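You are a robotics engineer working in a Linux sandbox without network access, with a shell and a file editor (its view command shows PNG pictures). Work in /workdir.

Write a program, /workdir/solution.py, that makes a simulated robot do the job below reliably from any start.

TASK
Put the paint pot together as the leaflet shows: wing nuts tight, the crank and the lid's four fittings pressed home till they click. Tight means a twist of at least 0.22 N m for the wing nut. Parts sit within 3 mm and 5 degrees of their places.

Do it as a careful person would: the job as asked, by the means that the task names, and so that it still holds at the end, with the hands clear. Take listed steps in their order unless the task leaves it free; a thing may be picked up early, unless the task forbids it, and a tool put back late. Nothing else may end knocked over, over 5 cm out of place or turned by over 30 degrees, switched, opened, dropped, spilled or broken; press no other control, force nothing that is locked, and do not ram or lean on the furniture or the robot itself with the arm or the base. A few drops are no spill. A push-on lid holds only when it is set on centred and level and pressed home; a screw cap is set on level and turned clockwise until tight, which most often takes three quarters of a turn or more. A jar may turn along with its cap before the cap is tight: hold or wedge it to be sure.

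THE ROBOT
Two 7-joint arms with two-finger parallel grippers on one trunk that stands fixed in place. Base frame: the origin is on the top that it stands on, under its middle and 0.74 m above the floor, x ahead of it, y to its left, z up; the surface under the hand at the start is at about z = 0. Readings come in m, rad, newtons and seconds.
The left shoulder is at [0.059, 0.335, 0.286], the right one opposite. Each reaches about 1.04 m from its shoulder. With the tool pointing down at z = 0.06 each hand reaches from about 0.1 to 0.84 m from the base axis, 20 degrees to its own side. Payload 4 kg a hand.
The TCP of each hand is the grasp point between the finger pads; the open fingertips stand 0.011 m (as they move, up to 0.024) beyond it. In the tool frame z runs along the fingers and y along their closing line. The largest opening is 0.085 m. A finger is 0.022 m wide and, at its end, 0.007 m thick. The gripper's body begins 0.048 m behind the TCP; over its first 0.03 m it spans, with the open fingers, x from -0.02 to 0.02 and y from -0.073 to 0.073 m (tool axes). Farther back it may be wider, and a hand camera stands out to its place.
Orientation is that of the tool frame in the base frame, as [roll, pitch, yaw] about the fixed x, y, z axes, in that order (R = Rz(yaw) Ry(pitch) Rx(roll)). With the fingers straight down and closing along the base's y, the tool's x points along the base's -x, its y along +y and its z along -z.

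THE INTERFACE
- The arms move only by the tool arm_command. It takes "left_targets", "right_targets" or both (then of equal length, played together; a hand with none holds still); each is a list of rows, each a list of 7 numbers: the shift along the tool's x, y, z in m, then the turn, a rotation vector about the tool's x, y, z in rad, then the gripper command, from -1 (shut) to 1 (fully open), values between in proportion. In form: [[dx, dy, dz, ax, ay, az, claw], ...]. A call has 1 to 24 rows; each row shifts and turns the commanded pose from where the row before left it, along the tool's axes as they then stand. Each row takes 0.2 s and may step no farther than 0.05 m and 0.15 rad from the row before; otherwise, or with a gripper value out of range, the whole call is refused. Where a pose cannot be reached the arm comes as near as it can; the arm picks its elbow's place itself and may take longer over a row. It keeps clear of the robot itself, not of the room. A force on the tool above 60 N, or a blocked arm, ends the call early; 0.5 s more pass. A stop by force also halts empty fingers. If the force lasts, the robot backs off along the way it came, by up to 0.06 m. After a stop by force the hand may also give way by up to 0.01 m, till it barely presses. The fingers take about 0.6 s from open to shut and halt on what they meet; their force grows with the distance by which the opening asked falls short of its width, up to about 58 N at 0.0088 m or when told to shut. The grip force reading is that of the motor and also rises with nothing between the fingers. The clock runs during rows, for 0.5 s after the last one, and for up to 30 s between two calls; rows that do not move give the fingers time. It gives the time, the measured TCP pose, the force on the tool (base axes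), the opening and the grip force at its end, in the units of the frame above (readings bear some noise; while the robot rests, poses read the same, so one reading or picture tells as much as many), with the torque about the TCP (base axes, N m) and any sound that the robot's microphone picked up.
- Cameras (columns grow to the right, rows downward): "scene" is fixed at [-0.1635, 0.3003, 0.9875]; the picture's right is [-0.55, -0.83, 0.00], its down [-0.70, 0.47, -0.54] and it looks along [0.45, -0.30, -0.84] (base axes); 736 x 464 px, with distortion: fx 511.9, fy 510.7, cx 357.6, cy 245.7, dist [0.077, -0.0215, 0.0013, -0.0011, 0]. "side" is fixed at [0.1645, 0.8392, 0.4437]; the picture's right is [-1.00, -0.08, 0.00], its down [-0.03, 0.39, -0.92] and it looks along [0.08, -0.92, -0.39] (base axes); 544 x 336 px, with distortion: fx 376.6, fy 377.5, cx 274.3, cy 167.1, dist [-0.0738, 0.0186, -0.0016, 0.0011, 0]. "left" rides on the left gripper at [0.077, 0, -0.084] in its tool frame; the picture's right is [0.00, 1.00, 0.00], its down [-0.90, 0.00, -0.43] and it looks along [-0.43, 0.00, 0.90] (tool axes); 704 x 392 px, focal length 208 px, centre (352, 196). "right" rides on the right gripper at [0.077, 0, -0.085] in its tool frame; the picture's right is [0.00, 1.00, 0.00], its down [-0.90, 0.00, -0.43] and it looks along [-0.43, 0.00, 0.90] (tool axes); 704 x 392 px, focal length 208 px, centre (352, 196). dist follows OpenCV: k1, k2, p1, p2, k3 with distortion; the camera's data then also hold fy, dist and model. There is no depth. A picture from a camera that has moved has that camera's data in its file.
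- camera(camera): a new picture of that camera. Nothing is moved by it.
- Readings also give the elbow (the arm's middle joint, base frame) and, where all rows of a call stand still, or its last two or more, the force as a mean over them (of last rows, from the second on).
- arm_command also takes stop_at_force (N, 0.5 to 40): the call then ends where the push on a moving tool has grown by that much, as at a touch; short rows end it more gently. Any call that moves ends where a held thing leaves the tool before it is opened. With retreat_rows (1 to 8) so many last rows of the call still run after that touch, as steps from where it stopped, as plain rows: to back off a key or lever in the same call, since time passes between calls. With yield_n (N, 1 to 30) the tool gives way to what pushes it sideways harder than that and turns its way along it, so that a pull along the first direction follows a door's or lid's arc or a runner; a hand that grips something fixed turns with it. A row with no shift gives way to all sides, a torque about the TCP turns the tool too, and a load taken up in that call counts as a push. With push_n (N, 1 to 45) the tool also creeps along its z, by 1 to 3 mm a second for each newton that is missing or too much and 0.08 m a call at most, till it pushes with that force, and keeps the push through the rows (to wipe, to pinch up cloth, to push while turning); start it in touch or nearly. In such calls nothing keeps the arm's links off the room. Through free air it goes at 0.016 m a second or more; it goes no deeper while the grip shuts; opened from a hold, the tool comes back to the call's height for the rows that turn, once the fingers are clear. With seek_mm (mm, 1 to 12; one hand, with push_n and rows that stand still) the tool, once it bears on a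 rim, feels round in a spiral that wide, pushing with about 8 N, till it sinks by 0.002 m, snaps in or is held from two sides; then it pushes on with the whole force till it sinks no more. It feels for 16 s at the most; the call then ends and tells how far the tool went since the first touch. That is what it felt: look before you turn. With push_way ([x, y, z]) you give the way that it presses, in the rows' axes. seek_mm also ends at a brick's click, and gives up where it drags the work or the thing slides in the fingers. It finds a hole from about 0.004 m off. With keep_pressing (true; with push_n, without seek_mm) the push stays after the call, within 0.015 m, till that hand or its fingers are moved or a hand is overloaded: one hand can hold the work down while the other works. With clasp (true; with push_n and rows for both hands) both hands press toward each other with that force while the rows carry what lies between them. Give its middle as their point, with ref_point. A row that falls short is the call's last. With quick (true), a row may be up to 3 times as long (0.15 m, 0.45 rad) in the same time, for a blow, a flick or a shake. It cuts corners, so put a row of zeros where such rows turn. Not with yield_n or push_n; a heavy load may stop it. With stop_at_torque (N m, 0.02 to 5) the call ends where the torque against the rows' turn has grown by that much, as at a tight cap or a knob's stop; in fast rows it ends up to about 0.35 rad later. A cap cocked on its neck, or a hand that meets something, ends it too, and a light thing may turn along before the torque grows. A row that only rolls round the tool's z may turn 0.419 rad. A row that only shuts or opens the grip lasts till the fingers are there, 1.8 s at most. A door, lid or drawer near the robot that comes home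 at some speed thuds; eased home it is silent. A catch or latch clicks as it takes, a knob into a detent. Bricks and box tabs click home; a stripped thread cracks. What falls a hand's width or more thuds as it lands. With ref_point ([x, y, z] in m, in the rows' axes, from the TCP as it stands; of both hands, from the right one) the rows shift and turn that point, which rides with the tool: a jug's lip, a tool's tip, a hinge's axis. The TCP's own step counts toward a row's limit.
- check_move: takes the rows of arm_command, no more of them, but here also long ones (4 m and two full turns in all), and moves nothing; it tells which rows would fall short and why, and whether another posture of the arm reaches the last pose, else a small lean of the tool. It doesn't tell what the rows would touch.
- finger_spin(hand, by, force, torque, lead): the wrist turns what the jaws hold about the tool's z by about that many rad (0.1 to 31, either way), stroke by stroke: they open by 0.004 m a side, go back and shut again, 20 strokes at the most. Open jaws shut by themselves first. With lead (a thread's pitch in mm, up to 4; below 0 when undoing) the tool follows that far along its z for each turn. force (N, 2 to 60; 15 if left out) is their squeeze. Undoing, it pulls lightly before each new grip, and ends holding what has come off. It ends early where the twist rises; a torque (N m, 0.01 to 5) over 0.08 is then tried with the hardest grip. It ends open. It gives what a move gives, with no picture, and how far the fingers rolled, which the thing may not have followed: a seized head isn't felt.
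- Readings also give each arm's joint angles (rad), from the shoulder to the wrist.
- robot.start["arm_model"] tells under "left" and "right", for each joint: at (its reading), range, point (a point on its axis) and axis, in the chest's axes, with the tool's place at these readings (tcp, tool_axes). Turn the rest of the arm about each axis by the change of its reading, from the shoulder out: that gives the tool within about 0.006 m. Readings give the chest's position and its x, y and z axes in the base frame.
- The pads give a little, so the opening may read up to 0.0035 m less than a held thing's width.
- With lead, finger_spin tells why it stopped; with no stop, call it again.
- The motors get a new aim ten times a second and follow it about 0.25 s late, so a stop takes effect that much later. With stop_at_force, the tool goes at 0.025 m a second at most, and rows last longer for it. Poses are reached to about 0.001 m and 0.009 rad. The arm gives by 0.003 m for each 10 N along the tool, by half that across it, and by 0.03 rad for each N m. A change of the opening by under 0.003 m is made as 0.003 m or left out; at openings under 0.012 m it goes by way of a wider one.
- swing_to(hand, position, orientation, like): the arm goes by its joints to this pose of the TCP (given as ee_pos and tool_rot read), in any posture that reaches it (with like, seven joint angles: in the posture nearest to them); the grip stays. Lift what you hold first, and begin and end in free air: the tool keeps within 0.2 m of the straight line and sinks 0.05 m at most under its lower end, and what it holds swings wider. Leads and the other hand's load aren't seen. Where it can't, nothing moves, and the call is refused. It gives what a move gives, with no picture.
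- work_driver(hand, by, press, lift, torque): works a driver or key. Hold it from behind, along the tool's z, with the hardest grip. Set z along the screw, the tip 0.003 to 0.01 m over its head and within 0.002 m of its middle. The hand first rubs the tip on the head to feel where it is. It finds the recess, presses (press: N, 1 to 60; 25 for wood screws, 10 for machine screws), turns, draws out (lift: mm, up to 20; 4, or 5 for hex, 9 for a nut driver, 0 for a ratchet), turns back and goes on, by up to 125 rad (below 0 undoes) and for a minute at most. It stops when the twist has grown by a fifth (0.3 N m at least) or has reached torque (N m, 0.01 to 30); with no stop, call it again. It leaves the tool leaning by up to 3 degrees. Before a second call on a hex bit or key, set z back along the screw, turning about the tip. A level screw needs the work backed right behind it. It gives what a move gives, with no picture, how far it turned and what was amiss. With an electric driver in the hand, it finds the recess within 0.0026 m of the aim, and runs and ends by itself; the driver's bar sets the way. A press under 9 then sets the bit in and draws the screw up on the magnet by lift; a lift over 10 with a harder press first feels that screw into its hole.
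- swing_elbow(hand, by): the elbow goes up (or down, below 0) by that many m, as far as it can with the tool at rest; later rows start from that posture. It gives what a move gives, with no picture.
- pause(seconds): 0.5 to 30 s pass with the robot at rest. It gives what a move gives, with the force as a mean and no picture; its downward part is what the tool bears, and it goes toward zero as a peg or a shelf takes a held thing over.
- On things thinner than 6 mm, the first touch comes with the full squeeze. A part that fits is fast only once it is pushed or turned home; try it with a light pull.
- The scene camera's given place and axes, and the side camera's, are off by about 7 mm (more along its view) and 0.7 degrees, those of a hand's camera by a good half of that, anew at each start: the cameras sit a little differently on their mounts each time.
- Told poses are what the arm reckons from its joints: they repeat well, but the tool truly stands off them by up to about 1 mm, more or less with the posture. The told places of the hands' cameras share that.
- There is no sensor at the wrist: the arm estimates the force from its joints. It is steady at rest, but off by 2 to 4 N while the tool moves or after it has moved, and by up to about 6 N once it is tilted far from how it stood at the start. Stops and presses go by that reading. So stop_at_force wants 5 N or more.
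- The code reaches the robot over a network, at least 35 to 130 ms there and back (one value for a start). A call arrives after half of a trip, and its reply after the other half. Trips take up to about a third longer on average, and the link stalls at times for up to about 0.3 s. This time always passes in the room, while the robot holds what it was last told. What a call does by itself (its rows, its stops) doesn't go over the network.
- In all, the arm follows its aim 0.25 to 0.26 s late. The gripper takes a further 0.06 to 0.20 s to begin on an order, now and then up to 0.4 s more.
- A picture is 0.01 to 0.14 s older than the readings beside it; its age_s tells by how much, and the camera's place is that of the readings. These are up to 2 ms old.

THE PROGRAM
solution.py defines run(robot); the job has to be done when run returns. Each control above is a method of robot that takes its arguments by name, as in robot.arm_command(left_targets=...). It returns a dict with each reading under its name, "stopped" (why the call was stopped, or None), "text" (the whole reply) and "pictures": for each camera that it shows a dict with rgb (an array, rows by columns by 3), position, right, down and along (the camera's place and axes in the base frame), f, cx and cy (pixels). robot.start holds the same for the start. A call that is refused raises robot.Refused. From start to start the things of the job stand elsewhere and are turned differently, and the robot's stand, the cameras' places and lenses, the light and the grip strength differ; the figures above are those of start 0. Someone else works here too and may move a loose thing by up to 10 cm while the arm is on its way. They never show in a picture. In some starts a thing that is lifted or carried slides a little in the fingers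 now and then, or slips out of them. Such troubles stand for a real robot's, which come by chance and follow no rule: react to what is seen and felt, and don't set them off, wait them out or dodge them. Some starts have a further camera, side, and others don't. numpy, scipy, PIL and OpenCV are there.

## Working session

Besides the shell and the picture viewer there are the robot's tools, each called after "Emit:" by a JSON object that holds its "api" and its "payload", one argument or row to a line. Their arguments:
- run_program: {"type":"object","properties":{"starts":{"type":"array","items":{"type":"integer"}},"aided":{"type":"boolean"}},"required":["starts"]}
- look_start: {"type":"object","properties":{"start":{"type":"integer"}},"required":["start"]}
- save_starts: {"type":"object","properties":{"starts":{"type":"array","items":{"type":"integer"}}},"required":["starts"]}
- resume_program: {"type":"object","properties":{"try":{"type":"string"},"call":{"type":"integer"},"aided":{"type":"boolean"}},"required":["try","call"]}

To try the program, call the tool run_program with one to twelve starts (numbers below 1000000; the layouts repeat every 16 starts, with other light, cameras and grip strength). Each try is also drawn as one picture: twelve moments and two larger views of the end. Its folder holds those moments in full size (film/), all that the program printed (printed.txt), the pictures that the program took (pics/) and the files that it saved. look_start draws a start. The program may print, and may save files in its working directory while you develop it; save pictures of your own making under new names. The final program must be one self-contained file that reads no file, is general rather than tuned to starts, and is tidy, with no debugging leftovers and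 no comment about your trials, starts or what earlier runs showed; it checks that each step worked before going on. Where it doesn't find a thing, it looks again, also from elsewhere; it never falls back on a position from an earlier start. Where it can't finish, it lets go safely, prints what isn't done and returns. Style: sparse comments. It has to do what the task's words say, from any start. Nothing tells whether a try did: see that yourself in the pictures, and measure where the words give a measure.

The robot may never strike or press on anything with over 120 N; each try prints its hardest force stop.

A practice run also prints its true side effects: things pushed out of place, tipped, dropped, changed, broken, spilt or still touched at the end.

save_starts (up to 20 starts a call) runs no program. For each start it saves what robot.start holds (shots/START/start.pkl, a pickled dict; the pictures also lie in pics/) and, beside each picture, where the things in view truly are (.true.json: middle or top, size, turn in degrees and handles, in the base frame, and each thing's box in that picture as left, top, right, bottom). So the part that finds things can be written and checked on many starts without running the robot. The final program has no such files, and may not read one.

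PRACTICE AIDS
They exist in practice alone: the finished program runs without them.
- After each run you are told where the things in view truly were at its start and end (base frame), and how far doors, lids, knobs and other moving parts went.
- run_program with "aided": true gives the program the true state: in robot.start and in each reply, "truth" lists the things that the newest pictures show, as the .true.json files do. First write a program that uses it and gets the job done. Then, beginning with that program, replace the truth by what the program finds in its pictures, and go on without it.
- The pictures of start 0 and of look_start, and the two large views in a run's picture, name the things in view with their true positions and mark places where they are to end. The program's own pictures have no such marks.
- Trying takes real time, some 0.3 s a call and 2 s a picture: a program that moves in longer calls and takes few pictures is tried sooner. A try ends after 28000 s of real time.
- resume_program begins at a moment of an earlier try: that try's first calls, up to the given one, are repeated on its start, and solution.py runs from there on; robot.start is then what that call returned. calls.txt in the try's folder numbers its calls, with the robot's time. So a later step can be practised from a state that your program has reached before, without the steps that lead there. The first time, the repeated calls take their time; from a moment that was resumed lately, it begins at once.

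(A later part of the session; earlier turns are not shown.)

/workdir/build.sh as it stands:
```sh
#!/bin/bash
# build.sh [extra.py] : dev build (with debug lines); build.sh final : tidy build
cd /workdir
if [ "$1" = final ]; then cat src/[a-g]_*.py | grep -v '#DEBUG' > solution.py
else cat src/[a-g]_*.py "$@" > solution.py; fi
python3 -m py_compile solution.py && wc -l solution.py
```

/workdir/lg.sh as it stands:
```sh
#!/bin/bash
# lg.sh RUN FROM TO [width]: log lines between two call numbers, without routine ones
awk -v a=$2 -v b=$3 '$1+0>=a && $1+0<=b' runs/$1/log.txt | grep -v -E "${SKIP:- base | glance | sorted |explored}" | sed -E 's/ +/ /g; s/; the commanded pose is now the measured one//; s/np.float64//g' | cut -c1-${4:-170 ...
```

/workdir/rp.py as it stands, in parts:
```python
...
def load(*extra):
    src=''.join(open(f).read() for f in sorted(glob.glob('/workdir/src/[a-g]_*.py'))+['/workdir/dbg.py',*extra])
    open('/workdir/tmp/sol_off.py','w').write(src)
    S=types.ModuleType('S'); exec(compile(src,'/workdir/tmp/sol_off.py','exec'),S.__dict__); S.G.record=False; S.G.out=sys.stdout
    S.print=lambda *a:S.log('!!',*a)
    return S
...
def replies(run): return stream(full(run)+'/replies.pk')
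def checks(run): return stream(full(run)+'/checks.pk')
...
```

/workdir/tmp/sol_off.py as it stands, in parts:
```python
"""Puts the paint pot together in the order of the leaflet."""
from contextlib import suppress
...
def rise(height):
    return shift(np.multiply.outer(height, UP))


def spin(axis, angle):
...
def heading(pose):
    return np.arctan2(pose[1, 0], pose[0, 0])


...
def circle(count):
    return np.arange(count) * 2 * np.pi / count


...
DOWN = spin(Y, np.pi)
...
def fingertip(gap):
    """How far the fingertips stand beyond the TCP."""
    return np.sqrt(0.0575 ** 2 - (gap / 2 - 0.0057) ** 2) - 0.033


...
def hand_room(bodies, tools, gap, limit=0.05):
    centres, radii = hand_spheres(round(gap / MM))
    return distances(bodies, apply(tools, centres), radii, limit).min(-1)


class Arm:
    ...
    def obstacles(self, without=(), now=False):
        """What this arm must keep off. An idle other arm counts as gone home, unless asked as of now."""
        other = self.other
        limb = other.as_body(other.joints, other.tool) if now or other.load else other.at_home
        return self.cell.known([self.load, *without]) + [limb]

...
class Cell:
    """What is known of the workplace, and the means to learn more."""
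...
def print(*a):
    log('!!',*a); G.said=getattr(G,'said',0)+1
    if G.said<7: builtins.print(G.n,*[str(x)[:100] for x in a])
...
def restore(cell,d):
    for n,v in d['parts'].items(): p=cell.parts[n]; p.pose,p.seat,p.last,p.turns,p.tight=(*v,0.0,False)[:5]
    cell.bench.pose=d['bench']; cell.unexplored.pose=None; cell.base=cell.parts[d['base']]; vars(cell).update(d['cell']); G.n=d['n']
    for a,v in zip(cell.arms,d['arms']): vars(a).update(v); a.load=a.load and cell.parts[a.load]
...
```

```bash
cd /workdir; cat src/c_vision.py; cat rp.py
```

```text
# ---------------------------------------------------------------- seeing

TONES = ["red", "blue", "brass", "wood", "black", "hole", "white", "grey", "steel"]
CELL = 0.0025
LAYER = 0.006
PLAIN = 0.53
UNSEEN = [0, 0, 0, -1]
REACHES = 25, 14, 6, 4, 2, 1
FIRM_GRIP = np.array([1.5 * MM, 0.5 * MM, 1.5 * MM, 0.2 * DEG, 0.2 * DEG, 0.2 * DEG])
LOOSE_GRIP = np.array([3 * MM, 0.8 * MM, 3 * MM, 3 * DEG, 7 * DEG, 3 * DEG])


def ramp(value, low, high):
    return np.clip((value - low) / (high - low), 0, 1)


def likeness(rgb, tone, level, tint):
    """How well colours match a tone, from 0 to 1, in a picture of this brightness and blueness."""
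    r, g, b = rgb[..., 0], rgb[..., 1], rgb[..., 2]
    scale = np.maximum(np.maximum(r, g), b) + 15
    yellow = (2 * g - r - b) / scale
    if tone == "red":
        return ramp((r - np.maximum(g, b)) / scale, 0.2, 0.55)
    if tone == "blue":
        return ramp((b - np.maximum(r, g)) / scale, 0.12, 0.45)
    if tone == "brass":
        return ramp((r - b) / scale, 0.1, 0.45) * ramp(yellow, 0.06, 0.22)
    if tone == "wood":
        return ramp((r - b) / scale, 0.2, 0.45) * ramp(np.abs(yellow), 0.3, 0.15)
    if tone == "black":
        return ramp((b - g) / scale - tint, 0.02, 0.11) * ramp(np.log(scale / level), 0.7, 0.2) * ramp(b - g, 55, 35)
    if tone == "hole":
        return ramp(np.log(scale / level), 0.9, 0)
    return ramp(np.log((np.minimum(np.minimum(r, g), b) + 15) / level), -0.3, min(np.log(250 / level), 0.9))


class Picture:
    def __init__(self, arm, shot, spheres):
        self.arm, self.rgb = arm, shot["rgb"]
        self.told = np.eye(4)
        self.told[:3] = np.transpose([shot[key] for key in ("right", "down", "along", "position")])
        self.lens = np.array([[shot["f"], 0, shot["cx"]], [0, shot["f"], shot["cy"]], [0, 0, 1]])
        self.nudge = np.zeros(6)
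        sample = self.rgb[:230:4, 100:-100:4].reshape(-1, 3) + 15.0
        self.light = min(np.median(sample.max(1)), 150), np.quantile((sample[:, 2] - sample[:, 1]) / sample.max(1), 0.6)
        centres, radii = spheres
        ahead = apply(inv(self.told), centres)
        keep = (norm(ahead, axis=1) > radii + 0.012) & (ahead[:, 2] > -radii) & (radii > 0)
        self.spheres = centres[keep], radii[keep] + 0.0012

    @property
    def pose(self):
        return self.told @ screw(self.arm.mount + self.nudge)

    def project(self, points):
        local = apply(inv(self.pose), points)
        return local @ self.lens[:2].T / np.maximum(local[:, 2:], 0.001), local

    def sees(self, points, bodies):
        pixels, local = self.project(points)
        seen = (local[:, 2] > 0.02) & (pixels > 3).all(1) & (pixels < np.array(self.rgb.shape[1::-1]) - 4).all(1)
        eye = self.pose[:3, 3]
        seen[seen] = ~in_line_of_sight(*self.spheres, eye, points[seen]).any(1)
        seen[seen] = ~hidden(bodies, eye, points[seen])
        return seen

    def colours(self, pixels):
        return cv2.remap(self.rgb, pixels.astype(np.float32), None, cv2.INTER_LINEAR).astype(np.float32)


@lru_cache(maxsize=None)
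def edges_of(body):
    """Every edge of a body, with the planes of the faces to its left and right."""
    table = []
    for piece in body.pieces + body.marks:
        if piece.tone is None:
            continue
        low, high = piece.corners.reshape(2, -1, 3)
        normals = piece.normals @ piece.frame[:3, :3].T
        *sides, top, bottom = np.c_[normals, -piece.offsets - normals @ piece.frame[:3, 3]]
        crisp = piece.tone == "steel" or piece.reach > 0.025 or (piece.tone == "white" and piece.bore > 0)
        tone = TONES.index(piece.tone)
        if piece.tone == "brass" and not piece.round:
            sides = [UNSEEN] * len(sides)
        for k in range(len(low)):
            table += [(high[k - 1], high[k], top, sides[k - 1], crisp, tone),
                      (low[k], low[k - 1], bottom, sides[k - 1], crisp, tone),
                      (low[k], high[k], sides[k - 1], sides[k], False, tone)]
        for face, height in ((top, piece.half), (bottom, -piece.half)) if piece.bore else ():
            angles = circle(len(low) if piece.round else 24) * -np.sign(height)
            rim = apply(piece.frame, np.c_[piece.bore * np.cos(angles), piece.bore * np.sin(angles), 0 * angles + height])
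            for a, b in zip(np.roll(rim, 1, 0), rim):
                inward = rim.mean(0) - (a + b) / 2
                table.append((a, b, face, np.r_[inward, -inward @ a] if piece.lowest else UNSEEN, True, tone))
    return [np.array(column) for column in zip(*table)]


def outline(body, picture, others):
    """Points on the edges that show in a picture, their outward normals there, and their tones."""
    starts, ends, left, right, crisp, tones = edges_of(body)
    eye = inv(body.pose) @ picture.pose[:, 3]
    left, right = left @ eye > 0, right @ eye > 0
    sign = np.where(crisp & left, 1, 1 * left - right)
    starts, ends, tones, sign = (column[sign != 0] for column in (starts, ends, tones, sign))
    (first, near), (last, far) = (picture.project(apply(body.pose, p)) for p in (starts, ends))
    lengths = norm(last - first, axis=1) * (np.minimum(near[:, 2], far[:, 2]) > 0.03) + 1e-9
    total = np.cumsum(lengths)
    places = np.arange(0.7, total[-1], max(1.4, total[-1] / 500))
    k = np.searchsorted(total, places)
    points = ends[k] + (starts - ends)[k] * ((total[k] - places) / lengths[k])[:, None]
    normals = (last - first)[k, ::-1] * [-1, 1] * (sign / lengths)[k, None]
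    seen = picture.sees(apply(body.pose, points), [body] + [other for other in others if other is not body])
    return points[seen], normals[seen], tones[k][seen], seen.mean() if len(seen) else 0.0


def match_edges(body, picture, others, reach):
    """Where the picture has the edges of a body, looking about reach mm to either side."""
    points, normals, tones, share = outline(body, picture, others)
    if len(points) < 8:
        return None
    pixels, local = picture.project(apply(body.pose, points))
    reach = max(2, round(reach * MM * picture.lens[0, 0] / np.median(local[:, 2])))
    steps = np.arange(-reach - 2, reach + 2.1, 0.5)
    colours = picture.colours(pixels[:, None] + normals[:, None] * steps[:, None])
    like = np.zeros(colours.shape[:2])
    for tone in np.unique(tones):
        like[tones == tone] = likeness(colours[tones == tone], TONES[tone], *picture.light)
    inner, outer = colours[:, 2:-6], colours[:, 6:-2]
    contrast = norm(inner - outer, axis=2) / np.sqrt(inner.max(2) + outer.max(2) + 40) / 4
    steps = steps[4:-4]
    drop = np.maximum(like[:, :-8] - like[:, 8:], 0)
    response = contrast * (0.25 + drop)
    rows = np.arange(len(points))
    peak = np.clip((response * np.exp(-0.3 * (steps / reach) ** 2)).argmax(1), 1, len(steps) - 2)
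    before, at, after = (response[rows, peak + k] for k in (-1, 0, 1))
    offsets = steps[peak] + 0.5 * np.clip((after - before) / (4 * at - 2 * before - 2 * after + 1e-6), -1, 1)
    strength = np.minimum(at / 0.5, 1) * (at > 0.95 * np.maximum(before, after))
    return SimpleNamespace(body=body, picture=picture, points=points, normals=normals, share=share, tones=tones,
                           found=pixels + normals * offsets[:, None], strength=strength, offsets=offsets, reach=reach,
                           likeness=like[rows, peak + 1])


def agreement(body, pictures, others):
    """How well the pictures bear out a body's pose, and the most that one of them shows of it."""
    matches = list(filter(None, (match_edges(body, picture, others, 0) for picture in pictures)))
    if not matches:
        return 0.0, 0.0
    strength, offsets, tones, like = (np.concatenate([getattr(m, key) for m in matches])
                                      for key in ("strength", "offsets", "tones", "likeness"))
    score = (np.sqrt(strength) * np.exp(-0.3 * offsets ** 2)).mean()
    for tone in range(TONES.index("black")):
        if (tones == tone).mean() > 0.1:
            score *= 0.5 + 0.5 * ramp(like[tones == tone].mean(), 0, 0.3)
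    return score, max(m.share for m in matches)


def slack(place, height=None, tip=None, turn=None):
    """How far a pose may be off: mm, mm, degrees, degrees."""
    height, tip = height or place, tip or 2 * place
    return np.array([place * MM, place * MM, height * MM, tip * DEG, tip * DEG, (turn or tip) * DEG])


def hinged(body, pivot, play):
    """The firmness of a body's pose, given the play that it has in the axes of a pivot."""
    lever = block_diag(pivot[:3, :3].T, pivot[:3, :3].T)
    lever[:3, 3:] = lever[:3, :3] @ np.cross(np.eye(3), pivot[:3, 3] - body.centre()).T
    return lever.T @ np.diag(play ** -2.0) @ lever


def fit(slacks, pictures, others, reaches=(5, 3, 2, 1, 1), drift=slack(0.5, tip=0.08), anchored=True, mounts=False):
    """Moves bodies till their edges lie on those in the pictures.

    The cameras may drift a little from their told places, but not the last if anchored. With mounts,
    the way that each camera sits on its hand is found as well.
    """
    slacks = dict(slacks)
    slacks.update({picture: drift for picture in pictures[:len(pictures) - anchored]})
    if mounts:
        slacks.update({picture.arm: slack(4, tip=0.5) for picture in pictures})
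    slot = {thing: slice(6 * k, 6 * k + 6) for k, thing in enumerate(slacks)}
    firmness = block_diag(*(play if play.ndim > 1 else np.diag(play ** -2.0) for play in slacks.values()))
    moved = np.zeros(len(firmness))
    bodies = [thing for thing in slacks if isinstance(thing, Body)]
    for picture in pictures:
        picture.nudge = np.zeros(6)
    for reach in reaches:
        matches = [match_edges(body, picture, others, reach) for body, picture in product(bodies, pictures)]
        for _ in range(2):
            system, pull = firmness.copy(), firmness @ moved
            for match in filter(None, matches):
                picture, body = match.picture, match.body
                points = apply(body.pose, match.points)
                pixels, local = picture.project(points)
                misses = ((pixels - match.found) * match.normals).sum(1)
                slope = np.c_[match.normals, -(match.normals * local[:, :2]).sum(1) / local[:, 2]]
                slope *= picture.lens[0, 0] / local[:, 2:]
                world = slope @ picture.pose[:3, :3].T
                rates = np.zeros((len(points), len(moved)))
                rates[:, slot[body]] = np.c_[world, np.cross(points - body.centre(), world)]
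                for thing in slot.keys() & {picture, picture.arm}:
                    rates[:, slot[thing]] = -np.c_[slope, np.cross(local, slope)]
                weights = match.strength / (1 + (misses * 3 / match.reach) ** 2) ** 2 * (2 / match.reach) ** 2
                system += rates.T @ (rates * weights[:, None])
                pull += rates.T @ (weights * misses)
            step = -np.linalg.solve(system, pull)
            moved += step
            for thing, where in slot.items():
                if isinstance(thing, Body):
                    thing.pose = shift(thing.centre()) @ screw(step[where]) @ shift(-thing.centre()) @ thing.pose
                elif isinstance(thing, Picture):
                    thing.nudge = moved[where].copy()
                else:
                    thing.mount = thing.mount + step[where]


@lru_cache(maxsize=None)
def pattern(body, rest):
    """The body from above as it rests: for each tone, points that have it and points just outside."""
    pose = body.rests[rest]
    shown = [piece for piece in body.pieces + body.marks if piece.tone]
    corners = apply(pose, np.vstack([piece.corners for piece in shown]))
    step = 0.0015 if body.reach < 0.1 else 0.003
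    xs, ys = (np.arange(corners[:, k].min() - 0.009, corners[:, k].max() + 0.009, step) for k in (X, Y))
    ground = np.stack(np.meshgrid(xs, ys, 0.0), -1).reshape(-1, 3)
    heights, tones = np.zeros(len(ground)), np.full(len(ground), "", object)
    for piece in shown:
        span = apply(pose, piece.corners)
        near = np.flatnonzero((np.abs(ground - span.mean(0)) < np.ptp(span, axis=0))[:, :2].all(1))
        for height in np.arange(span[:, 2].max(), span[:, 2].min() - 0.0001, -0.002):
            near = near[heights[near] < height + 0.0001]
            inside = near[piece.distance(apply(inv(pose), ground[near] + height * UP)) < 0.0002]
            heights[inside], tones[inside] = height, "grey" if piece.tone in ("white", "steel") else piece.tone
    groups = []
    for tone in sorted(set(tones) - {""}):
        own = np.where(tones == tone, heights, -1).reshape(len(ys), len(xs))
        close, wide = (cv2.dilate(own, cv2.getStructuringElement(cv2.MORPH_ELLIPSE, (size, size))).ravel()
                       for size in (3, 2 * round(0.0075 / step) + 1))
        picks = [np.flatnonzero(tones == tone), np.flatnonzero((close < 0) & (wide >= 0))]
        if len(picks[0]) >= 12:
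            picks = [np.random.default_rng(0).permutation(pick)[:40] for pick in picks]
            groups.append((tone, *(ground[pick] + np.outer(z[pick], UP) for pick, z in zip(picks, (heights, wide)))))
    return groups


class Search:
    """Lays pictures onto level planes over an area and slides the patterns of bodies across them."""

    def __init__(self, pictures, low, high, screens):
        self.pictures, self.low = pictures, np.array(low)
        self.shape = tuple(((np.array(high) - low) / CELL).astype(int))
        self.tones, self.layer = lru_cache(maxsize=5)(self.tones), lru_cache(maxsize=60)(self.layer)
        self.grounds, self.free = [], []
        for picture in pictures:
            height, width = picture.rgb.shape[:2]
            pixels = np.stack(np.meshgrid(np.arange(1.5, width, 4), np.arange(1.5, height, 4), 1.0), -1)
            rays = pixels.reshape(-1, 3) @ (picture.pose[:3, :3] @ inv(picture.lens)).T
            eye = picture.pose[:3, 3]
            self.grounds.append(eye + rays * ((eye[2] - BOARD_TOP - 0.003) / np.maximum(-rays[:, 2:], 0.05)))
            self.free.append(~in_line_of_sight(*picture.spheres, eye, self.grounds[-1]).any(1) & (rays[:, 2] < -0.1))
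        self.leave_out(screens)

    def leave_out(self, bodies):
        """Blanks the pixels that these bodies account for."""
        self.masks = []
        for picture, ground, free in zip(self.pictures, self.grounds, self.free):
            free[free] = ~hidden(bodies, picture.pose[:3, 3], ground[free])
            mask = cv2.resize(255 * free.reshape(len(picture.rgb) // 4, -1).astype(np.uint8), picture.rgb.shape[1::-1])
            self.masks.append(255 * (mask > 215).astype(np.uint8))
        self.layer.cache_clear()

    def tones(self, tone):
        return [(255 * likeness(p.rgb.astype(np.float32), tone, *p.light)).astype(np.uint8) for p in self.pictures]

    def layer(self, tone, level):
        grid = np.array([[0, CELL, self.low[0]], [CELL, 0, self.low[1]], [0, 0, level * LAYER], [0, 0, 1]])
        images = map(np.minimum, self.tones(tone), self.masks) if tone else self.masks
        total = np.zeros(self.shape, np.float32)
        for picture, image in zip(self.pictures, images):
            if picture.pose[2, 3] > level * LAYER + 0.03:
                total += cv2.warpPerspective(image, picture.lens @ (inv(picture.pose) @ grid)[:3], self.shape[::-1],
                                             flags=cv2.INTER_LINEAR | cv2.WARP_INVERSE_MAP)
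        return total / (self.layer(None, level) + 60) if tone else total

    def mean_at(self, tone, points):
        total = np.zeros(self.shape, np.float32)
        for i, j, level in np.round(points / [CELL, CELL, LAYER]).astype(int).tolist():
            total[max(-i, 0):max(self.shape[0] - i, 0), max(-j, 0):max(self.shape[1] - j, 0)] += self.layer(tone, level)[
                max(i, 0):max(self.shape[0] + i, 0), max(j, 0):max(self.shape[1] + j, 0)]
        return total / len(points)

    def guesses(self, body, rest, floor, turns=None):
        """Likely poses of a body in one of its rests, with their scores, the best first."""
        if turns is None:
            upright = body.round and abs(body.rests[rest][2, 2]) > 0.99
            turns = circle(1 if upright else int(np.clip(body.reach * 900, 20, 60)))
        best, best_turn = np.zeros(self.shape, np.float32), np.zeros(self.shape)
        for turn in turns:
            place, score = rise(floor) @ spin(Z, turn), 1.0
            for tone, inside, outside in pattern(body, rest):
                score *= 0.1 + np.maximum(self.mean_at(tone, apply(place, inside))
                                          - self.mean_at(tone, apply(place, outside)), 0)
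            best_turn[score > best] = turn
            best = np.maximum(best, score)
        best **= 1 / len(pattern(body, rest))
        peaks = np.argwhere((best == cv2.dilate(best, np.ones((7, 7)))) & (best > 0.18))
        return [(best[i, j], shift([*(self.low + [i * CELL, j * CELL]), floor])
                 @ spin(Z, best_turn[i, j]) @ body.rests[rest])
                for i, j in sorted(peaks.tolist(), key=lambda peak: -best[tuple(peak)])[:15]]


def candidates(part, search, known, floors, earlier, tries):
    """Fitted poses of a part with their merits, starting from earlier poses and from new guesses."""
    found = []
    for rest in [None, *range(len(part.rests))]:
        guesses = [(0.3, pose) for pose in earlier if rest is None]
        for floor in () if rest is None else floors:
            guesses += [(score, pose) for score, pose in search.guesses(part, rest, floor)
                        if -0.007 < distances(known, apply(pose, part.skin)).min() < 0.011][:tries]
        for score, part.pose in guesses:
            fit({part: slack(150 * part.reach, 2, 0.2 / part.reach, 15)}, search.pictures, known, REACHES[-4 - 2 * (part.kind == "liner"):])
            match, share = agreement(part, search.pictures, known)
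            if share > 0.25 and -0.005 < distances(known, apply(part.pose, part.skin)).min() < 0.012:
                found.append(SimpleNamespace(merit=match + 0.3 * score, match=match, pose=part.pose, kind=part.kind, score=score, rest=rest))
        if part.reach > 0.06 and any(option.match > PLAIN + 0.05 for option in found):
            break
    return found


def identify(parts, search, known, floors):
    """Gives each of the parts the pose that the pictures bear out best, or None."""
    options = []
    for kind in dict.fromkeys(part.kind for part in parts):
        alike = [part for part in parts if part.kind == kind]
        earlier = [part.pose for part in alike if part.pose is not None]
        options += candidates(alike[0], search, known, floors, earlier, 1 + len(alike) + 3 * (kind in ("liner", "crank")))
    left, settled = list(parts), []
    for option in sorted(options, key=lambda option: -option.merit):
        for part in [part for part in left if part.kind == option.kind and option.match > 0.35][:1]:
            if distances(settled, apply(option.pose, part.skin)).min() > -0.002 and all(
                    norm(other.centre() - part.centre(option.pose)) > 0.01 for other in settled):
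                part.pose = option.pose
                part.option = option  #DEBUG
                settled.append(part)
                left.remove(part)
    for part in left:
        part.pose = None
    return options  #DEBUG


def polish(part, pictures, others, random):
    """Refits a part from poses round its own and keeps the best; returns how well that agrees."""
    small = part.reach < 0.06
    best, score = part.pose, -1.0
    for attempt in range(60 if small else 8):
        if attempt >= (10 if small else 2) and score > PLAIN + 0.15:
            break
        scale = min(attempt, 1) if attempt < 10 else 1 + attempt % 4
        nudge = random.normal(size=6) * slack(2, 2.5, 0.25 / part.reach) * np.repeat([scale ** 0.5, scale], 3)
        part.pose = shift(part.centre(best)) @ screw(nudge) @ shift(-part.centre(best)) @ best
        fit({part: slack(4, tip=0.2 / part.reach)}, pictures, others, (4, 2, 1, 1))
        match, share = agreement(part, pictures, others)
        if attempt == 0 or (match > score + 0.015 and share > 0.3):
            best, score = part.pose, match
    part.pose = best
    if part.kind == "coupler" and end_for_end(part, pictures, others):
        part.pose = best @ rise(2 * part.middle[2]) @ spin(X, np.pi)
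    fit({part: slack(2, tip=0.1 / part.reach)}, pictures, others, (2, 1, 1))
    return agreement(part, pictures, others)[0]


def fit_between_pads(part, pads, pictures, others, random, margin):
    """Refits a held part, which counts as not having turned unless the pictures clearly show that it has."""
    before = part.pose
    fit({part: hinged(part, pads, FIRM_GRIP)}, pictures, others, (3, 2, 1, 1))
    best, score = part.pose, agreement(part, pictures, others)[0] + margin
    for attempt in range(40):
        if attempt > 3 and score > PLAIN + 0.15 - 0.003 * attempt:
            break
        part.pose = pads @ screw(random.normal(size=6) * LOOSE_GRIP * (attempt / 8) ** 0.5) @ inv(pads) @ before
        fit({part: hinged(part, pads, LOOSE_GRIP)}, pictures, others, REACHES[-4 - (part.reach > 0.06):])
        fit({part: hinged(part, pads, LOOSE_GRIP)}, pictures, others, (1, 1))
        slide = unscrew(inv(pads) @ part.pose @ inv(before) @ pads)
        axis = pads[:3, :3].T @ before[:3, 2]
        slide[3:] -= axis * (axis @ slide[3:]) * part.round
        match = agreement(part, pictures, others)[0] - 0.1 * norm(slide[3:]) - 15 * norm(slide[:3])
        if match > score and (np.abs(slide) < 5 * LOOSE_GRIP).all():
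            best, score = part.pose, match
    part.pose = best


def end_for_end(coupler, pictures, others):
    """Whether the end taken for the coupler's stem is in truth its thicker top."""
    excess, weight = np.zeros(2), np.full(2, 0.1)
    for match in filter(None, (match_edges(coupler, picture, others, 2.5) for picture in pictures)):
        pixel = norm(match.picture.pose[:3, 3] - coupler.centre()) / match.picture.lens[0, 0]
        shares = (np.abs(match.points[:, 2] - [[0.006], [0.036]]) < 0.0045) * match.strength
        excess += shares @ match.offsets * pixel
        weight += shares.sum(1)
    stem, top = excess / weight
    log("ends %.2f" % ((stem - top) / MM))  #DEBUG
    return stem - top > 0.8 * MM


def lay_down(part, pictures, others, floors):
    """Puts a part into the nearest of its rests, if the pictures allow that."""
    free, match = part.pose, agreement(part, pictures, others)[0]
    tip = min((lean(rest) - lean(free) for rest in part.rests), key=abs)
    axis = np.cross(UP, free[:3, 2])
    pose = shift(part.centre()) @ screw(np.r_[0, 0, 0, axis * tip / (norm(axis) + 1e-9)]) @ shift(-part.centre()) @ free
    drop = min(np.array(floors) - apply(pose, part.corners)[:, 2].min(), key=abs)
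    if abs(tip) < 0.3 and abs(drop) < 0.004:
        part.pose = rise(drop) @ pose
        fit({part: slack(2, 0.1, 0.1, 5)}, pictures, others, (3, 2, 1, 1), drift=slack(0.7, tip=0.1), anchored=False)
        if agreement(part, pictures, others)[0] < 0.88 * match:
            part.pose = free
            fit({part: slack(1, tip=0.05 / part.reach)}, pictures, others, (1, 1))


def bearing(picture, pose, lines, shade):
    """The turn about a pose's z at which one of some lines of points shows the most of a shade."""
    turns = circle(360)
    pixels = picture.project(apply(pose @ spin(Z, turns), lines.reshape(-1, 3)).reshape(-1, 3))[0]
    shades = shade(picture.colours(pixels.reshape(360, -1, 2))).reshape(360, len(lines), -1)
    scores = gaussian_filter1d(shades.mean(2).max(1), 2, mode="wrap")
    log("bearing %.0f peak %.2f median %.2f" % (np.degrees(turns[scores.argmax()]), scores.max(), np.median(scores)))  #DEBUG
    return wrap(turns[scores.argmax()])


def turn_of_wings(nut, picture):
    def warmth(rgb):
        return ramp((rgb[..., :2].min(-1) - rgb[..., 2]) / (rgb.max(-1) + 15), 0.1, 0.3)

    wings = np.array([list(product((-17, -15, -13, 13, 15, 17), (-1.5, 0, 1.5), (10, 14, 18)))]) * MM
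    return wrap(2 * bearing(picture, nut.pose, wings, warmth)) / 2


def turn_of_needle(gauge, picture):
    lines = np.array([[(x, y, 40) for x in range(3, 15)] for y in np.arange(-1.5, 1.6, 0.3)]) * MM
    return bearing(picture, gauge.pose, lines, lambda rgb: -rgb.mean(-1))


def best_turn(body, pose, turns, pictures, others):
    """The pose, turned about its own z, that suits the pictures best."""
    scores = []
    for body.pose in pose @ spin(Z, turns):
        scores.append(agreement(body, pictures, others)[0])
    log("turn", body.name, "%.0f" % np.degrees(turns[np.argmax(scores)]), "max %.2f median %.2f" % (max(scores), np.median(scores)))  #DEBUG
    return pose @ spin(Z, turns[np.argmax(scores)])
"""offline helpers: S=load(); cell=at(S,run,tag) gives a cell whose robot replays the recorded replies"""
import pickle,glob,types,sys,base64,os,numpy as np,cv2
def load(*extra):
    src=''.join(open(f).read() for f in sorted(glob.glob('/workdir/src/[a-g]_*.py'))+['/workdir/dbg.py',*extra])
    open('/workdir/tmp/sol_off.py','w').write(src)
    S=types.ModuleType('S'); exec(compile(src,'/workdir/tmp/sol_off.py','exec'),S.__dict__); S.G.record=False; S.G.out=sys.stdout
    S.print=lambda *a:S.log('!!',*a)
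    return S
def full(run):
    return run if os.path.isdir(run) else sorted(glob.glob('/workdir/runs/'+run))[-1]
def stream(path):
    out=[]
    with open(path,'rb') as f:
        while True:
            try: out.append(pickle.load(f))
            except EOFError: return out
def replies(run): return stream(full(run)+'/replies.pk')
def checks(run): return stream(full(run)+'/checks.pk')
import functools
@functools.lru_cache(None)
def files(run):
    F=sorted(glob.glob(full(run)+'/pics/*.png'),key=lambda f:int(os.path.basename(f).split('_')[0]))
    N=[n for n,name,k,r in replies(run) if name=='camera']
    return dict(zip(N,F[len(F)-len(N):]))
def rgb(run,n): return cv2.imread(files(run)[n])[...,::-1].copy()
class End(BaseException): pass
class Replay:
    class Refused(Exception): pass
    def __init__(s,run,n,loose=False):
        s.run,s.R=run,replies(run); s.first=s.R[1][0]-1
        s.R[0]=(s.first,)+s.R[0][1:]
        s.i=n-s.first; s.start=[r for _,name,_,r in s.R[:s.i+1] if isinstance(r,dict) and 'left_ee_pos' in r][-1]
    def __getattr__(s,name):
        def call(**k):
            s.i+=1
            if s.i>=len(s.R): raise End('end of record')
            n,nm,kk,r=s.R[s.i]
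            if nm!=name or set(k)!=set(kk): raise End('diverged at %d: %s %s vs recorded %s %s'%(n,name,list(k),nm,list(kk)))
            if isinstance(r,str): raise s.Refused(r)
            if name=='camera': r=dict(r,pictures={c:dict(p,rgb=rgb(s.run,n)) for c,p in r['pictures'].items()})
            return r
        return call
def at(S,run,tag=None,k=0):
    d=[d for t,d in checks(run) if t.startswith(tag)][k] if tag else None
    S.G.n=0
    cell=S.Cell(S.Proxy(Replay(run,d['n'] if d else 0)))
    if d: S.restore(cell,d)
    return cell
def resume(run,tag,stop=None,k=0):
    d=[d for t,d in checks(run) if t.startswith(tag)][k]
    open('/workdir/tmp/opt.py','w').write('G.stop=%r\nG.resume=%r\n'%(stop,base64.b64encode(pickle.dumps(d)).decode()))
    print('resume',os.path.basename(full(run)),'call',d['n'])
if __name__=='__main__':
    if sys.argv[1]=='resume': resume(*sys.argv[2:]); os.system('./build.sh dbg.py tmp/opt.py')
    else:
        S=load(); cell=at(S,*sys.argv[1:3])
        try: S.work(cell)
        except End as e: print(e)
def own(run):
    """the run's own program, silent"""
    import io
    S=types.ModuleType('S'); exec(compile(open(full(run)+'/solution.py').read(),full(run)+'/solution.py','exec'),S.__dict__); S.G.record=False; S.print=lambda *a:0
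    S.G.out=io.StringIO(); S.G.stop=None; return S
class Hit(BaseException): pass
def catch(run,n,name,when=lambda *a:True,S=None):
    """replays a run from the checkpoint before call n till function `name` is called at call n; gives S, cell, args"""
    S=S or own(run); d=[d for t,d in checks(run) if d['n']<=n and (d['n']<n or t[-1]=='0')]; d=d[-1] if d else None
    S.G.n=0; cell=S.Cell(S.Proxy(Replay(run,d['n'] if d else 0)))
    if d: restore_from=S.restore(cell,d)
    holder,attr=(getattr(S,name.split('.')[0]),name.split('.')[1]) if '.' in name else (S,name)
    old=getattr(holder,attr); got=[]
    def hook(*a,**k):
        if S.G.n>=n and when(*a): got.append((a,k)); raise Hit
        return old(*a,**k)
    setattr(holder,attr,hook)
    tag=[t for t,x in checks(run) if d and x['n']==d['n']]
    try: S.work(cell)
    except Hit: pass
    finally: setattr(holder,attr,old)
    return S,cell,got[0][0]
def port(S0,cell0):
    """the same state in a cell of the present source"""
    S=load(); cell=S.Cell(types.SimpleNamespace(start=cell0.state)); S.restore(cell,S0.dump(cell0)); S.G.truth=S0.G.truth; return S,cell
```

```bash
cd /workdir; for s in 4 5 6 7 8 9 10 11 12 13 14 15; do echo "--- $s"; grep -E '!!' runs/028_start$s/log.txt | sed -E 's/ +/ /g' | cut -c1-110 | head -16; done
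```

```text
--- 4
 151 327 62 !! gasket: the gasket slipped out of the fingers
 889 1887 160 !! no hand reaches the gauge
 889 1887 160 !! no hand reaches the gauge
 889 1887 160 !! no hand reaches the gauge
 889 1887 160 !! Gave up: no hand reaches the gauge. Not done: gauge, crank.
--- 5
 483 988 131 !! nut 2: the nut 2 slipped out of the fingers
 620 1279 181 !! nut 2: the nut 2 slipped out of the fingers
 693 1416 203 !! Gave up: the nut 2 isn't in its place. Not done: nut 2, nut 3, tightening the wing nuts, tube
--- 6
 346 606 110 !! nut 1: the fingers missed the nut 1
 382 672 117 !! nut 1: the fingers met something on their way to the nut 1
 397 696 120 !! nut 1: the fingers met something on their way to the nut 1
 804 1777 158 !! valve: no hand reaches the valve
 813 1793 164 !! valve: no hand reaches the valve
 821 1808 168 !! valve: no hand reaches the valve
 829 1823 174 !! valve: no hand reaches the valve
 838 1838 178 !! valve: no hand reaches the valve
 847 1855 184 !! valve: no hand reaches the valve
 856 1870 188 !! valve: no hand reaches the valve
 865 1887 194 !! valve: no hand reaches the valve
 874 1902 198 !! valve: no hand reaches the valve
 883 1917 202 !! valve: no hand reaches the valve
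 883 1917 202 !! Gave up: the valve isn't in its place. Not done: valve, gauge, crank.
--- 7
 210 555 179 !! gasket: no hand reaches the gasket
 564 1363 253 !! nut 3: the nut 3 slipped out of the fingers
 799 1935 272 !! the tube didn't click
 853 1982 272 !! the tube didn't click
 907 2028 272 !! the tube didn't click
 907 2028 272 !! Gave up: the tube didn't click. Not done: tube, coupler, valve, gauge, crank.
--- 8
 376 666 112 !! nut 1: the fingers met something on their way to the nut 1
 867 1875 163 !! no hand reaches the gauge
 867 1875 163 !! no hand reaches the gauge
 867 1875 163 !! no hand reaches the gauge
 867 1875 163 !! Gave up: no hand reaches the gauge. Not done: gauge, crank.
--- 9
 104 243 52 !! stirrer: no free way for the left arm
 112 261 56 !! stirrer: no free way for the right arm
 121 285 61 !! stirrer: no free way for the right arm
 129 304 65 !! stirrer: no free way for the left arm
 137 322 71 !! stirrer: no free way for the right arm
 145 341 75 !! stirrer: no free way for the left arm
 153 358 81 !! stirrer: no free way for the left arm
 161 373 85 !! stirrer: no free way for the right arm
 170 396 89 !! stirrer: no free way for the right arm
 179 419 95 !! stirrer: no free way for the right arm
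 179 419 95 !! Gave up: the stirrer isn't in its place. Not done: stirrer, gasket, lid, washer 1, washer 2, wa
--- 10
 421 871 115 !! nut 2: the fingers missed the nut 2
 441 912 121 !! nut 2: the fingers missed the nut 2
 875 1913 183 !! no hand reaches the gauge
 875 1913 183 !! no hand reaches the gauge
 875 1913 183 !! no hand reaches the gauge
 875 1913 183 !! Gave up: no hand reaches the gauge. Not done: gauge, crank.
--- 11
 691 1602 142 !! coupler: no hand reaches the coupler
 700 1616 147 !! coupler: no hand reaches the coupler
 709 1631 153 !! coupler: no hand reaches the coupler
 717 1644 158 !! coupler: no hand reaches the coupler
 725 1657 164 !! coupler: no hand reaches the coupler
 733 1670 169 !! coupler: no hand reaches the coupler
 742 1685 175 !! coupler: no hand reaches the coupler
 750 1699 181 !! coupler: no hand reaches the coupler
 758 1713 187 !! coupler: no hand reaches the coupler
 767 1728 195 !! coupler: no hand reaches the coupler
 767 1728 195 !! Gave up: the coupler isn't in its place. Not done: coupler, valve, gauge, crank.
--- 12
 261 527 76 !! lid: the lid wouldn't go in
 374 716 92 !! lid: the lid wouldn't go in
 474 894 104 !! lid: the lid wouldn't go in
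 560 1018 114 !! lid: the lid has turned in the fingers
 651 1160 122 !! lid: the lid wouldn't go in
 753 1334 132 !! lid: the lid wouldn't go in
 850 1515 143 !! lid: the lid wouldn't go in
 951 1697 154 !! lid: the lid wouldn't go in
1050 1893 167 !! lid: the lid wouldn't go in
1158 2060 186 !! lid: the lid wouldn't go in
1158 2060 186 !! Gave up: the lid isn't in its place. Not done: lid, washer 1, washer 2, washer 3, nut 1, nut 
--- 13
 809 1816 140 !! no hand reaches the gauge
 809 1816 140 !! no hand reaches the gauge
 809 1816 140 !! no hand reaches the gauge
 809 1816 140 !! Gave up: no hand reaches the gauge. Not done: gauge, crank.
--- 14
 244 445 71 !! lid: the lid has turned in the fingers
 333 583 81 !! lid: the lid wouldn't go in
 447 756 98 !! lid: the lid wouldn't go in
 552 941 111 !! lid: the lid wouldn't go in
 658 1124 120 !! lid: the lid wouldn't go in
 759 1324 130 !! lid: the lid wouldn't go in
 865 1508 143 !! lid: the lid wouldn't go in
 967 1682 154 !! lid: the lid wouldn't go in
1068 1848 165 !! lid: the lid wouldn't go in
1172 2036 184 !! lid: the lid wouldn't go in
1172 2036 184 !! Gave up: the lid isn't in its place. Not done: lid, washer 1, washer 2, washer 3, nut 1, nut 
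--- 15
 345 643 98 !! nut 1: the nut 1 slipped out of the fingers
 515 1061 132 !! nut 2: the nut 2 isn't seen well in the fingers
 524 1074 134 !! nut 2: the nut 2 isn't seen well in the fingers
 537 1092 139 !! nut 2: the nut 2 isn't seen well in the fingers
 538 1096 139 !! no place to lay the nut 2 down
 547 1106 142 !! nut 2: the nut 2 isn't seen well in the fingers
 548 1110 142 !! no place to lay the nut 2 down
 557 1120 145 !! nut 2: the nut 2 isn't seen well in the fingers
 558 1124 145 !! no place to lay the nut 2 down
 634 1262 168 !! nut 2: the nut 2 isn't where it was
 634 1262 168 !! Gave up: the nut 2 isn't in its place. Not done: nut 2, nut 3, tightening the wing nuts, tube
```

```bash
cd /workdir; cat > tmp/t1.py <<'E'
import sys; sys.path.insert(0,'/workdir')
from rp import *
def state(run,tag,k=0):
    S=load(); d=[d for t,d in checks(run) if t.startswith(tag)][k]
    st=[r for n,_,_,r in replies(run) if n<=d['n'] and isinstance(r,dict) and 'left_ee_pos' in r][-1]
    cell=S.Cell(types.SimpleNamespace(start=st)); S.restore(cell,d); return S,cell
if __name__=='__main__':
  for s in (4,8):
    S,cell=state(f'028_start{s}','point gauge'); globals().update({k:v for k,v in vars(S).items() if k[0]!='_' and k!='cell'})
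    part=cell.parts['gauge']; print(np.degrees(heading(part.seat)))
    for depth in (0.028,0.034):
      for gap in (0.05,0.046,0.04):
        starts = part.pose @ spin(Z, circle(12)) @ rise(depth + fingertip(0.04)) @ DOWN
        print(depth,gap,(hand_room(cell.arms[0].obstacles([part]),starts,gap,0.01)*1000).round(1))
E
python3 tmp/t1.py; ./lg.sh 028_start4 850 889
```

```text
 889     0    1 !! -88.01
 889     0    1 !! 0.03 0.05 [-0.5  0.1 10.  10.  10.  -1.4 -0.5  0.1 10.  10.  10.  -1.4]
 889     0    1 !! 0.03 0.05 [ 0.9  1.  10.  10.  10.  -0.1  0.9  1.  10.  10.  10.  -0.1]
 889     0    1 !! 0.03 0.04 [ 3.7  2.8 10.  10.  10.   2.1  3.7  2.8 10.  10.  10.   2.1]
 889     0    1 !! 0.03 0.05 [ 4.5  4.2 10.  10.  10.   4.2  4.5  4.2 10.  10.  10.   4.2]
 889     0    1 !! 0.03 0.05 [ 4.8  3.7 10.  10.  10.   3.5  4.8  3.7 10.  10.  10.   3.5]
 889     0    1 !! 0.03 0.04 [ 6.2  3.9 10.  10.  10.   3.4  6.2  3.9 10.  10.  10.   3.4]
 867     0    1 !! 2.36
 867     0    1 !! 0.03 0.05 [10.  10.  -1.6 -1.1  0.2 10.  10.  10.  -1.6 -1.1  0.2 10. ]
 867     0    1 !! 0.03 0.05 [10.  10.  -0.2  0.7  1.2 10.  10.  10.  -0.2  0.7  1.2 10. ]
 867     0    1 !! 0.03 0.04 [10.  10.   2.   3.7  2.9 10.  10.  10.   2.   3.7  2.9 10. ]
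 867     0    1 !! 0.03 0.05 [10.  10.   3.1  3.4  3.1 10.  10.  10.   3.1  3.4  3.1 10. ]
 867     0    1 !! 0.03 0.05 [10.  10.   2.5  4.   2.7 10.  10.  10.   2.5  4.   2.7 10. ]
 867     0    1 !! 0.03 0.04 [10.  10.   2.6  5.5  3.3 10.  10.  10.   2.6  5.5  3.3 10. ]
 851 1838 154 == CHECK gauge 0
 860 1850 157 confirm gauge [0.232 0.229 0.032] 0.68 [[0.67, 0.8], [0.7, 0.76]] err [-0. 0.4 0. ] tilt 0/0
 860 1850 157 holds gauge aside 415.8 high -109.6 lean 0.2
 860 1850 157 pick gauge left cost 2.0 tilts [15. 15.] open 56 touch False
 864 1860 157 hover gauge [0.232 0.23 0.032] 0.87 0.75 err [-0.5 0.5 -0. ] tilt 0/0
 868 1865 157 gripped gauge gap 39.5 of 40.0
 877 1877 159 held gauge [ 0.416 -0.143 0.185] 0.66 [[0.3, 0.31], [0.7, 0.65]] slid [-0.5 0.3 0.4 -0.1 -0.1 -0. ] err [1. 0.7 0.9] tilt 0/0
 881 1880 159 held gauge [ 0.416 -0.144 0.159] 0.62 [[0.56, 0.26], [0.63, 0.65]] slid [ 0.2 -0.4 -0.2 -0.2 -0.1 0. ] err [0.9 0.7 0.8] tilt 0/0
 883 1883 159 lowered gauge above 1.4 [1.7 0.1 1.3] True
 889 1887 160 sits gauge [ 0.417 -0.144 0.142] 0.73 err [ 0.6 1.1 -0.5] tilt 1/0
 889 1887 160 holds gauge aside 1.2 high 0.7 lean 0.7
 889 1887 160 == CHECK point gauge 0
 889 1887 160 !! no hand reaches the gauge
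 889 1887 160 == CHECK point gauge 1
 889 1887 160 !! no hand reaches the gauge
 889 1887 160 == CHECK point gauge 2
 889 1887 160 !! no hand reaches the gauge
 889 1887 160 !! Gave up: no hand reaches the gauge. Not done: gauge, crank.
 889 1887 160 == CHECK end
```

```bash
cd /workdir; SKIP=' glance | sorted |explored' ./lg.sh 028_start12 175 270 200
```

```text
 175 368 65 gripped lid gap 30.1 of 30.0
 184 383 67 base pot [ 0.37 -0.045 0.078] 0.61 0.51 err [ 0.3 -0.4 0. ] tilt 0/0
 184 383 67 held lid [ 0.37 -0.045 0.226] 0.78 [[0.76, 0.85], [0.8, 0.75]] slid [ 0.4 -0.1 0.8 -0.3 0.2 0.1] err [-0.2 0.4 0.5] tilt 1/0
 188 387 68 base pot [ 0.37 -0.046 0.078] 0.6 0.48 err [ 0.3 -0.5 -0. ] tilt 0/0
 188 387 68 held lid [ 0.369 -0.045 0.201] 0.8 [[0.79, 0.83], [0.81, 0.75]] slid [ 0. -0.1 -0.2 -0. -0. 0.1] err [-0.2 0.5 -0.5] tilt 0/0
 190 390 68 lowered lid above -3.3 [ 0.1 -0.4 -4.1] False
 193 392 69 base pot [ 0.371 -0.046 0.078] 0.62 0.41 err [ 0.5 -0.7 -0.1] tilt 0/0
 193 392 69 held lid [ 0.37 -0.046 0.167] 0.77 [[0.73, 0.82], [0.82, 0.75]] slid [-0.2 0.2 0.2 -0. 0. 0. ] err [ 0.3 0.3 -0.4] tilt 0/0
 195 395 69 lowered lid above 25.3 [-0.3 0.2 -1.6] True
 196 396 69 lowered lid above 25.1 [-0.7 -0.1 -1.1] True
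 197 406 69 >> arm_command [] stopped in row 10 (left hand): it sank and bears again, or is held from two sides
 197 406 69 seek t: 406.2
 198 407 69 lowered lid above 21.1 [ 1. -0.4 -2.2] True
 199 408 69 lowered lid above 21.0 [ 1.2 0.3 -2.3] True
 203 412 69 base pot [ 0.37 -0.046 0.078] 0.61 0.48 err [ 0.4 -0.6 -0. ] tilt 0/0
 203 412 69 held lid [ 0.37 -0.046 0.201] 0.8 [[0.78, 0.83], [0.81, 0.77]] slid [ 1. -0. 0.3 0.6 -2.6 2. ] err [0.1 0.4 0.6] tilt 2/3
 206 413 70 base pot [ 0.37 -0.046 0.078] 0.6 0.47 err [ 0.4 -0.6 -0. ] tilt 0/0
 206 413 70 held lid [ 0.371 -0.046 0.201] 0.8 [[0.79, 0.83], [0.81, 0.76]] slid [ 0.2 0.2 -0.4 -0.1 -0. 0.1] err [-0.3 0.7 -0.2] tilt 0/0
 208 416 70 lowered lid above -3.1 [ 0.2 -0.5 -3.9] False
 211 418 71 base pot [ 0.371 -0.046 0.078] 0.64 0.41 err [ 0.5 -0.8 -0. ] tilt 0/0
 211 418 71 held lid [ 0.371 -0.046 0.167] 0.79 [[0.75, 0.82], [0.83, 0.77]] slid [-0.3 0.1 0.2 0.1 0. 0. ] err [-0.3 0.4 -0.1] tilt 0/0
 213 421 71 lowered lid above 25.6 [ 2. -1.9 -3.5] True
 214 422 71 lowered lid above 25.6 [ 1.2 -1.7 -2.9] True
 215 436 71 >> arm_command [] stopped in row 10 (left hand): it sank and bears again, or is held from two sides
 215 436 71 seek t: 436.3
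 216 438 71 lowered lid above 20.1 [ 0.8 -0.6 -2.8] True
 217 439 71 lowered lid above 20.0 [ 0.3 0. -2.8] True
 222 443 72 base pot [ 0.37 -0.046 0.078] 0.6 0.48 err [ 0.3 -0.5 -0. ] tilt 0/0
 222 443 72 held lid [ 0.37 -0.046 0.201] 0.8 [[0.79, 0.83], [0.81, 0.77]] slid [ 0.8 -0.1 0.6 0.1 -2.7 2.5] err [-0. -0. 0.5] tilt 3/3
 225 445 72 base pot [ 0.37 -0.046 0.078] 0.59 0.48 err [ 0.3 -0.6 -0. ] tilt 0/0
 225 445 73 held lid [ 0.37 -0.046 0.201] 0.79 [[0.79, 0.83], [0.79, 0.77]] slid [ 0.1 -0.1 -0.1 -0.1 -0.1 -0. ] err [ 0. 0.6 -0. ] tilt 0/0
 227 448 73 lowered lid above -2.9 [ 0.7 1.1 -6. ] False
 230 449 73 base pot [ 0.37 -0.046 0.078] 0.61 0.41 err [ 0.4 -0.7 -0.1] tilt 0/0
 230 449 73 held lid [ 0.37 -0.046 0.167] 0.79 [[0.75, 0.82], [0.83, 0.77]] slid [ 0.1 -0.1 0.2 0. -0. 0.1] err [0. 0.1 0. ] tilt 0/0
 232 452 73 lowered lid above 25.6 [ 0.6 0.1 -3.3] True
 233 453 73 lowered lid above 25.3 [-0.2 1.1 -2.5] True
 234 470 74 seek t: 470.5
 235 472 74 lowered lid above 22.7 [ 1. -1.2 -3.3] True
 236 473 74 lowered lid above 22.2 [ 1.3 -0.4 -3.8] True
 240 476 74 base pot [ 0.37 -0.046 0.078] 0.6 0.48 err [ 0.3 -0.7 -0. ] tilt 0/0
 240 476 74 held lid [ 0.371 -0.045 0.205] 0.79 [[0.79, 0.81], [0.8, 0.74]] slid [-0.5 0.2 4.3 -0.4 0.1 13. ] err [0.5 0.5 0.6] tilt 1/1
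 242 479 74 lowered lid above -3.4 [ 0.9 0.4 -3.8] False
 245 481 75 base pot [ 0.37 -0.046 0.078] 0.63 0.41 err [ 0.5 -0.8 -0. ] tilt 0/0
 245 481 75 held lid [ 0.37 -0.045 0.167] 0.8 [[0.78, 0.81], [0.84, 0.75]] slid [ 0.3 -0.1 -0.4 -0.2 -0. 0. ] err [ 0.3 -0.2 -0.4] tilt 1/1
 247 484 75 lowered lid above 25.1 [ 0.7 -1.4 -3.8] True
 248 485 75 lowered lid above 25.4 [ 0.9 -1.4 -3.4] True
 249 502 75 seek t: 502.5
 250 504 75 lowered lid above 22.4 [ 0.8 0.4 -3.7] True
 251 505 75 lowered lid above 22.5 [-0.2 0.5 -3. ] True
 257 523 76 lowered lid above 4.7 [ 1.2 0.2 -2. ] True
 261 527 76 !! lid: the lid wouldn't go in
 261 527 76 == CHECK lid 1
 267 535 77 confirm lid [0.43 0.185 0.04 ] 0.85 [[0.93, 1.0], [0.76, 0.99]] err [-0.8 0.2 -0. ] tilt 0/0
 267 535 77 holds lid aside 238.7 high -96.2 lean 0.1
 267 535 77 pick lid left cost 0.7 tilts [0. 0.] open 46 touch False
 270 541 77 hover lid [0.43 0.185 0.04 ] 0.88 0.95 err [-0.9 0.1 -0.2] tilt 0/0
```

```bash
cd /workdir; grep -h "turn studs" runs/028_start*/log.txt | sed -E 's/ +/ /g' | tr '\n' ';'; cat > tmp/t2.py <<'E'
from t1 import *
for s in range(4,16):
    run=f'028_start{s}'; S=load()
    C=checks(run); R=replies(run)
    out=[]
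    for tag in('liner 0','lid 0','lid 1','washer 1 0'):
        d=[d for t,d in C if t==tag]
        if not d: continue
        d=d[0]
        tr={}
        for n,_,_,r in R:
            if n<=d['n'] and isinstance(r,dict):
                for t in r.get('truth') or []: tr[t['name']]=t
        out.append('%s pot %.1f/%s lid %.1f/%s'%(tag,np.degrees(S.heading(d['parts']['pot'][0])),tr['paint pot']['yaw'],np.degrees(S.heading(d['parts']['lid'][0])) if d['parts']['lid'][0] is not None else 0,tr['pot lid']['yaw']))
    print(s,' | '.join(out))
print(tr['paint pot'])
E
cd tmp; python3 t2.py
```

```text
 67 182 41 turn studs 216 max 0.40 median 0.14; 56 158 36 turn studs 130 max 0.46 median 0.16; 50 157 39 turn studs 16 max 0.45 median 0.16; 62 172 41 turn studs 126 max 0.42 median 0.15; 49 145 37 turn studs 36 max 0.37 median 0.16; 56 167 42 turn studs 120 max 0.46 median 0.15; 57 161 37 turn studs 120 max 0.35 median 0.15; 47 155 44 turn studs 84 max 0.36 median 0.17; 50 152 39 turn studs 198 max 0.39 median 0.16; 50 159 44 turn studs 144 max 0.37 median 0.14; 63 165 39 turn studs 195 max 0.42 median 0.17; 57 158 40 turn studs 358 max 0.44 median 0.16;4 liner 0 pot -0.1/-90.0 lid -0.1/-90.0 | lid 0 pot -0.1/-90.0 lid -0.1/-90.0 | washer 1 0 pot -0.2/-90.0 lid 0.6/-89.0
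5 liner 0 pot -0.5/-90.0 lid -0.0/-90.0 | lid 0 pot -0.3/-90.0 lid -0.0/-90.0 | washer 1 0 pot -0.5/-90.0 lid 0.0/-90.0
6 liner 0 pot -0.1/-90.0 lid -0.0/-90.0 | lid 0 pot -0.1/-90.0 lid -0.0/-90.0 | washer 1 0 pot 0.1/-90.0 lid -0.3/-90.0
7 liner 0 pot -0.2/-90.0 lid -0.0/-90.0 | lid 0 pot -0.8/-90.0 lid 0.0/-90.0 | washer 1 0 pot -0.1/-90.0 lid -0.1/-90.0
8 liner 0 pot 0.1/-90.0 lid -0.0/-90.0 | lid 0 pot -0.2/-90.0 lid -0.0/-90.0 | washer 1 0 pot -0.1/-90.0 lid 0.0/-90.0
9 liner 0 pot 0.1/-90.0 lid 0.0/-90.0
10 liner 0 pot -0.1/-90.0 lid -0.1/-90.0 | lid 0 pot -0.3/-90.0 lid -0.1/-90.0 | washer 1 0 pot -1.1/-90.0 lid -0.7/-91.0
11 liner 0 pot 0.1/-90.0 lid 0.0/-90.0 | lid 0 pot 0.0/-90.0 lid 0.0/-90.0 | washer 1 0 pot 0.4/-90.0 lid 0.1/-90.0
12 liner 0 pot -125.4/-90.0 lid -0.1/-90.0 | lid 0 pot -125.1/-90.0 lid -0.1/-90.0 | lid 1 pot -125.6/-90.0 lid -0.4/-90.0
13 liner 0 pot 0.0/-90.0 lid 0.0/-90.0 | lid 0 pot 0.1/-90.0 lid 0.0/-90.0 | washer 1 0 pot 0.4/-90.0 lid 0.1/-90.0
14 liner 0 pot -125.3/-90.0 lid 0.0/-90.0 | lid 0 pot -124.7/-90.0 lid 0.0/-90.0 | lid 1 pot -123.0/-89.0 lid 0.0/147.0
15 liner 0 pot 0.0/-90.0 lid -0.0/-90.0 | lid 0 pot -0.2/-90.0 lid -0.0/-90.0 | washer 1 0 pot 0.7/-90.0 lid 0.4/-90.0
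{'name': 'paint pot', 'centre': [0.37, -0.145, 0.078], 'size': [0.176, 0.176, 0.132], 'yaw': -90.0, 'tilt': 0, 'foot_top_z': [0.012, 0.144]}
```

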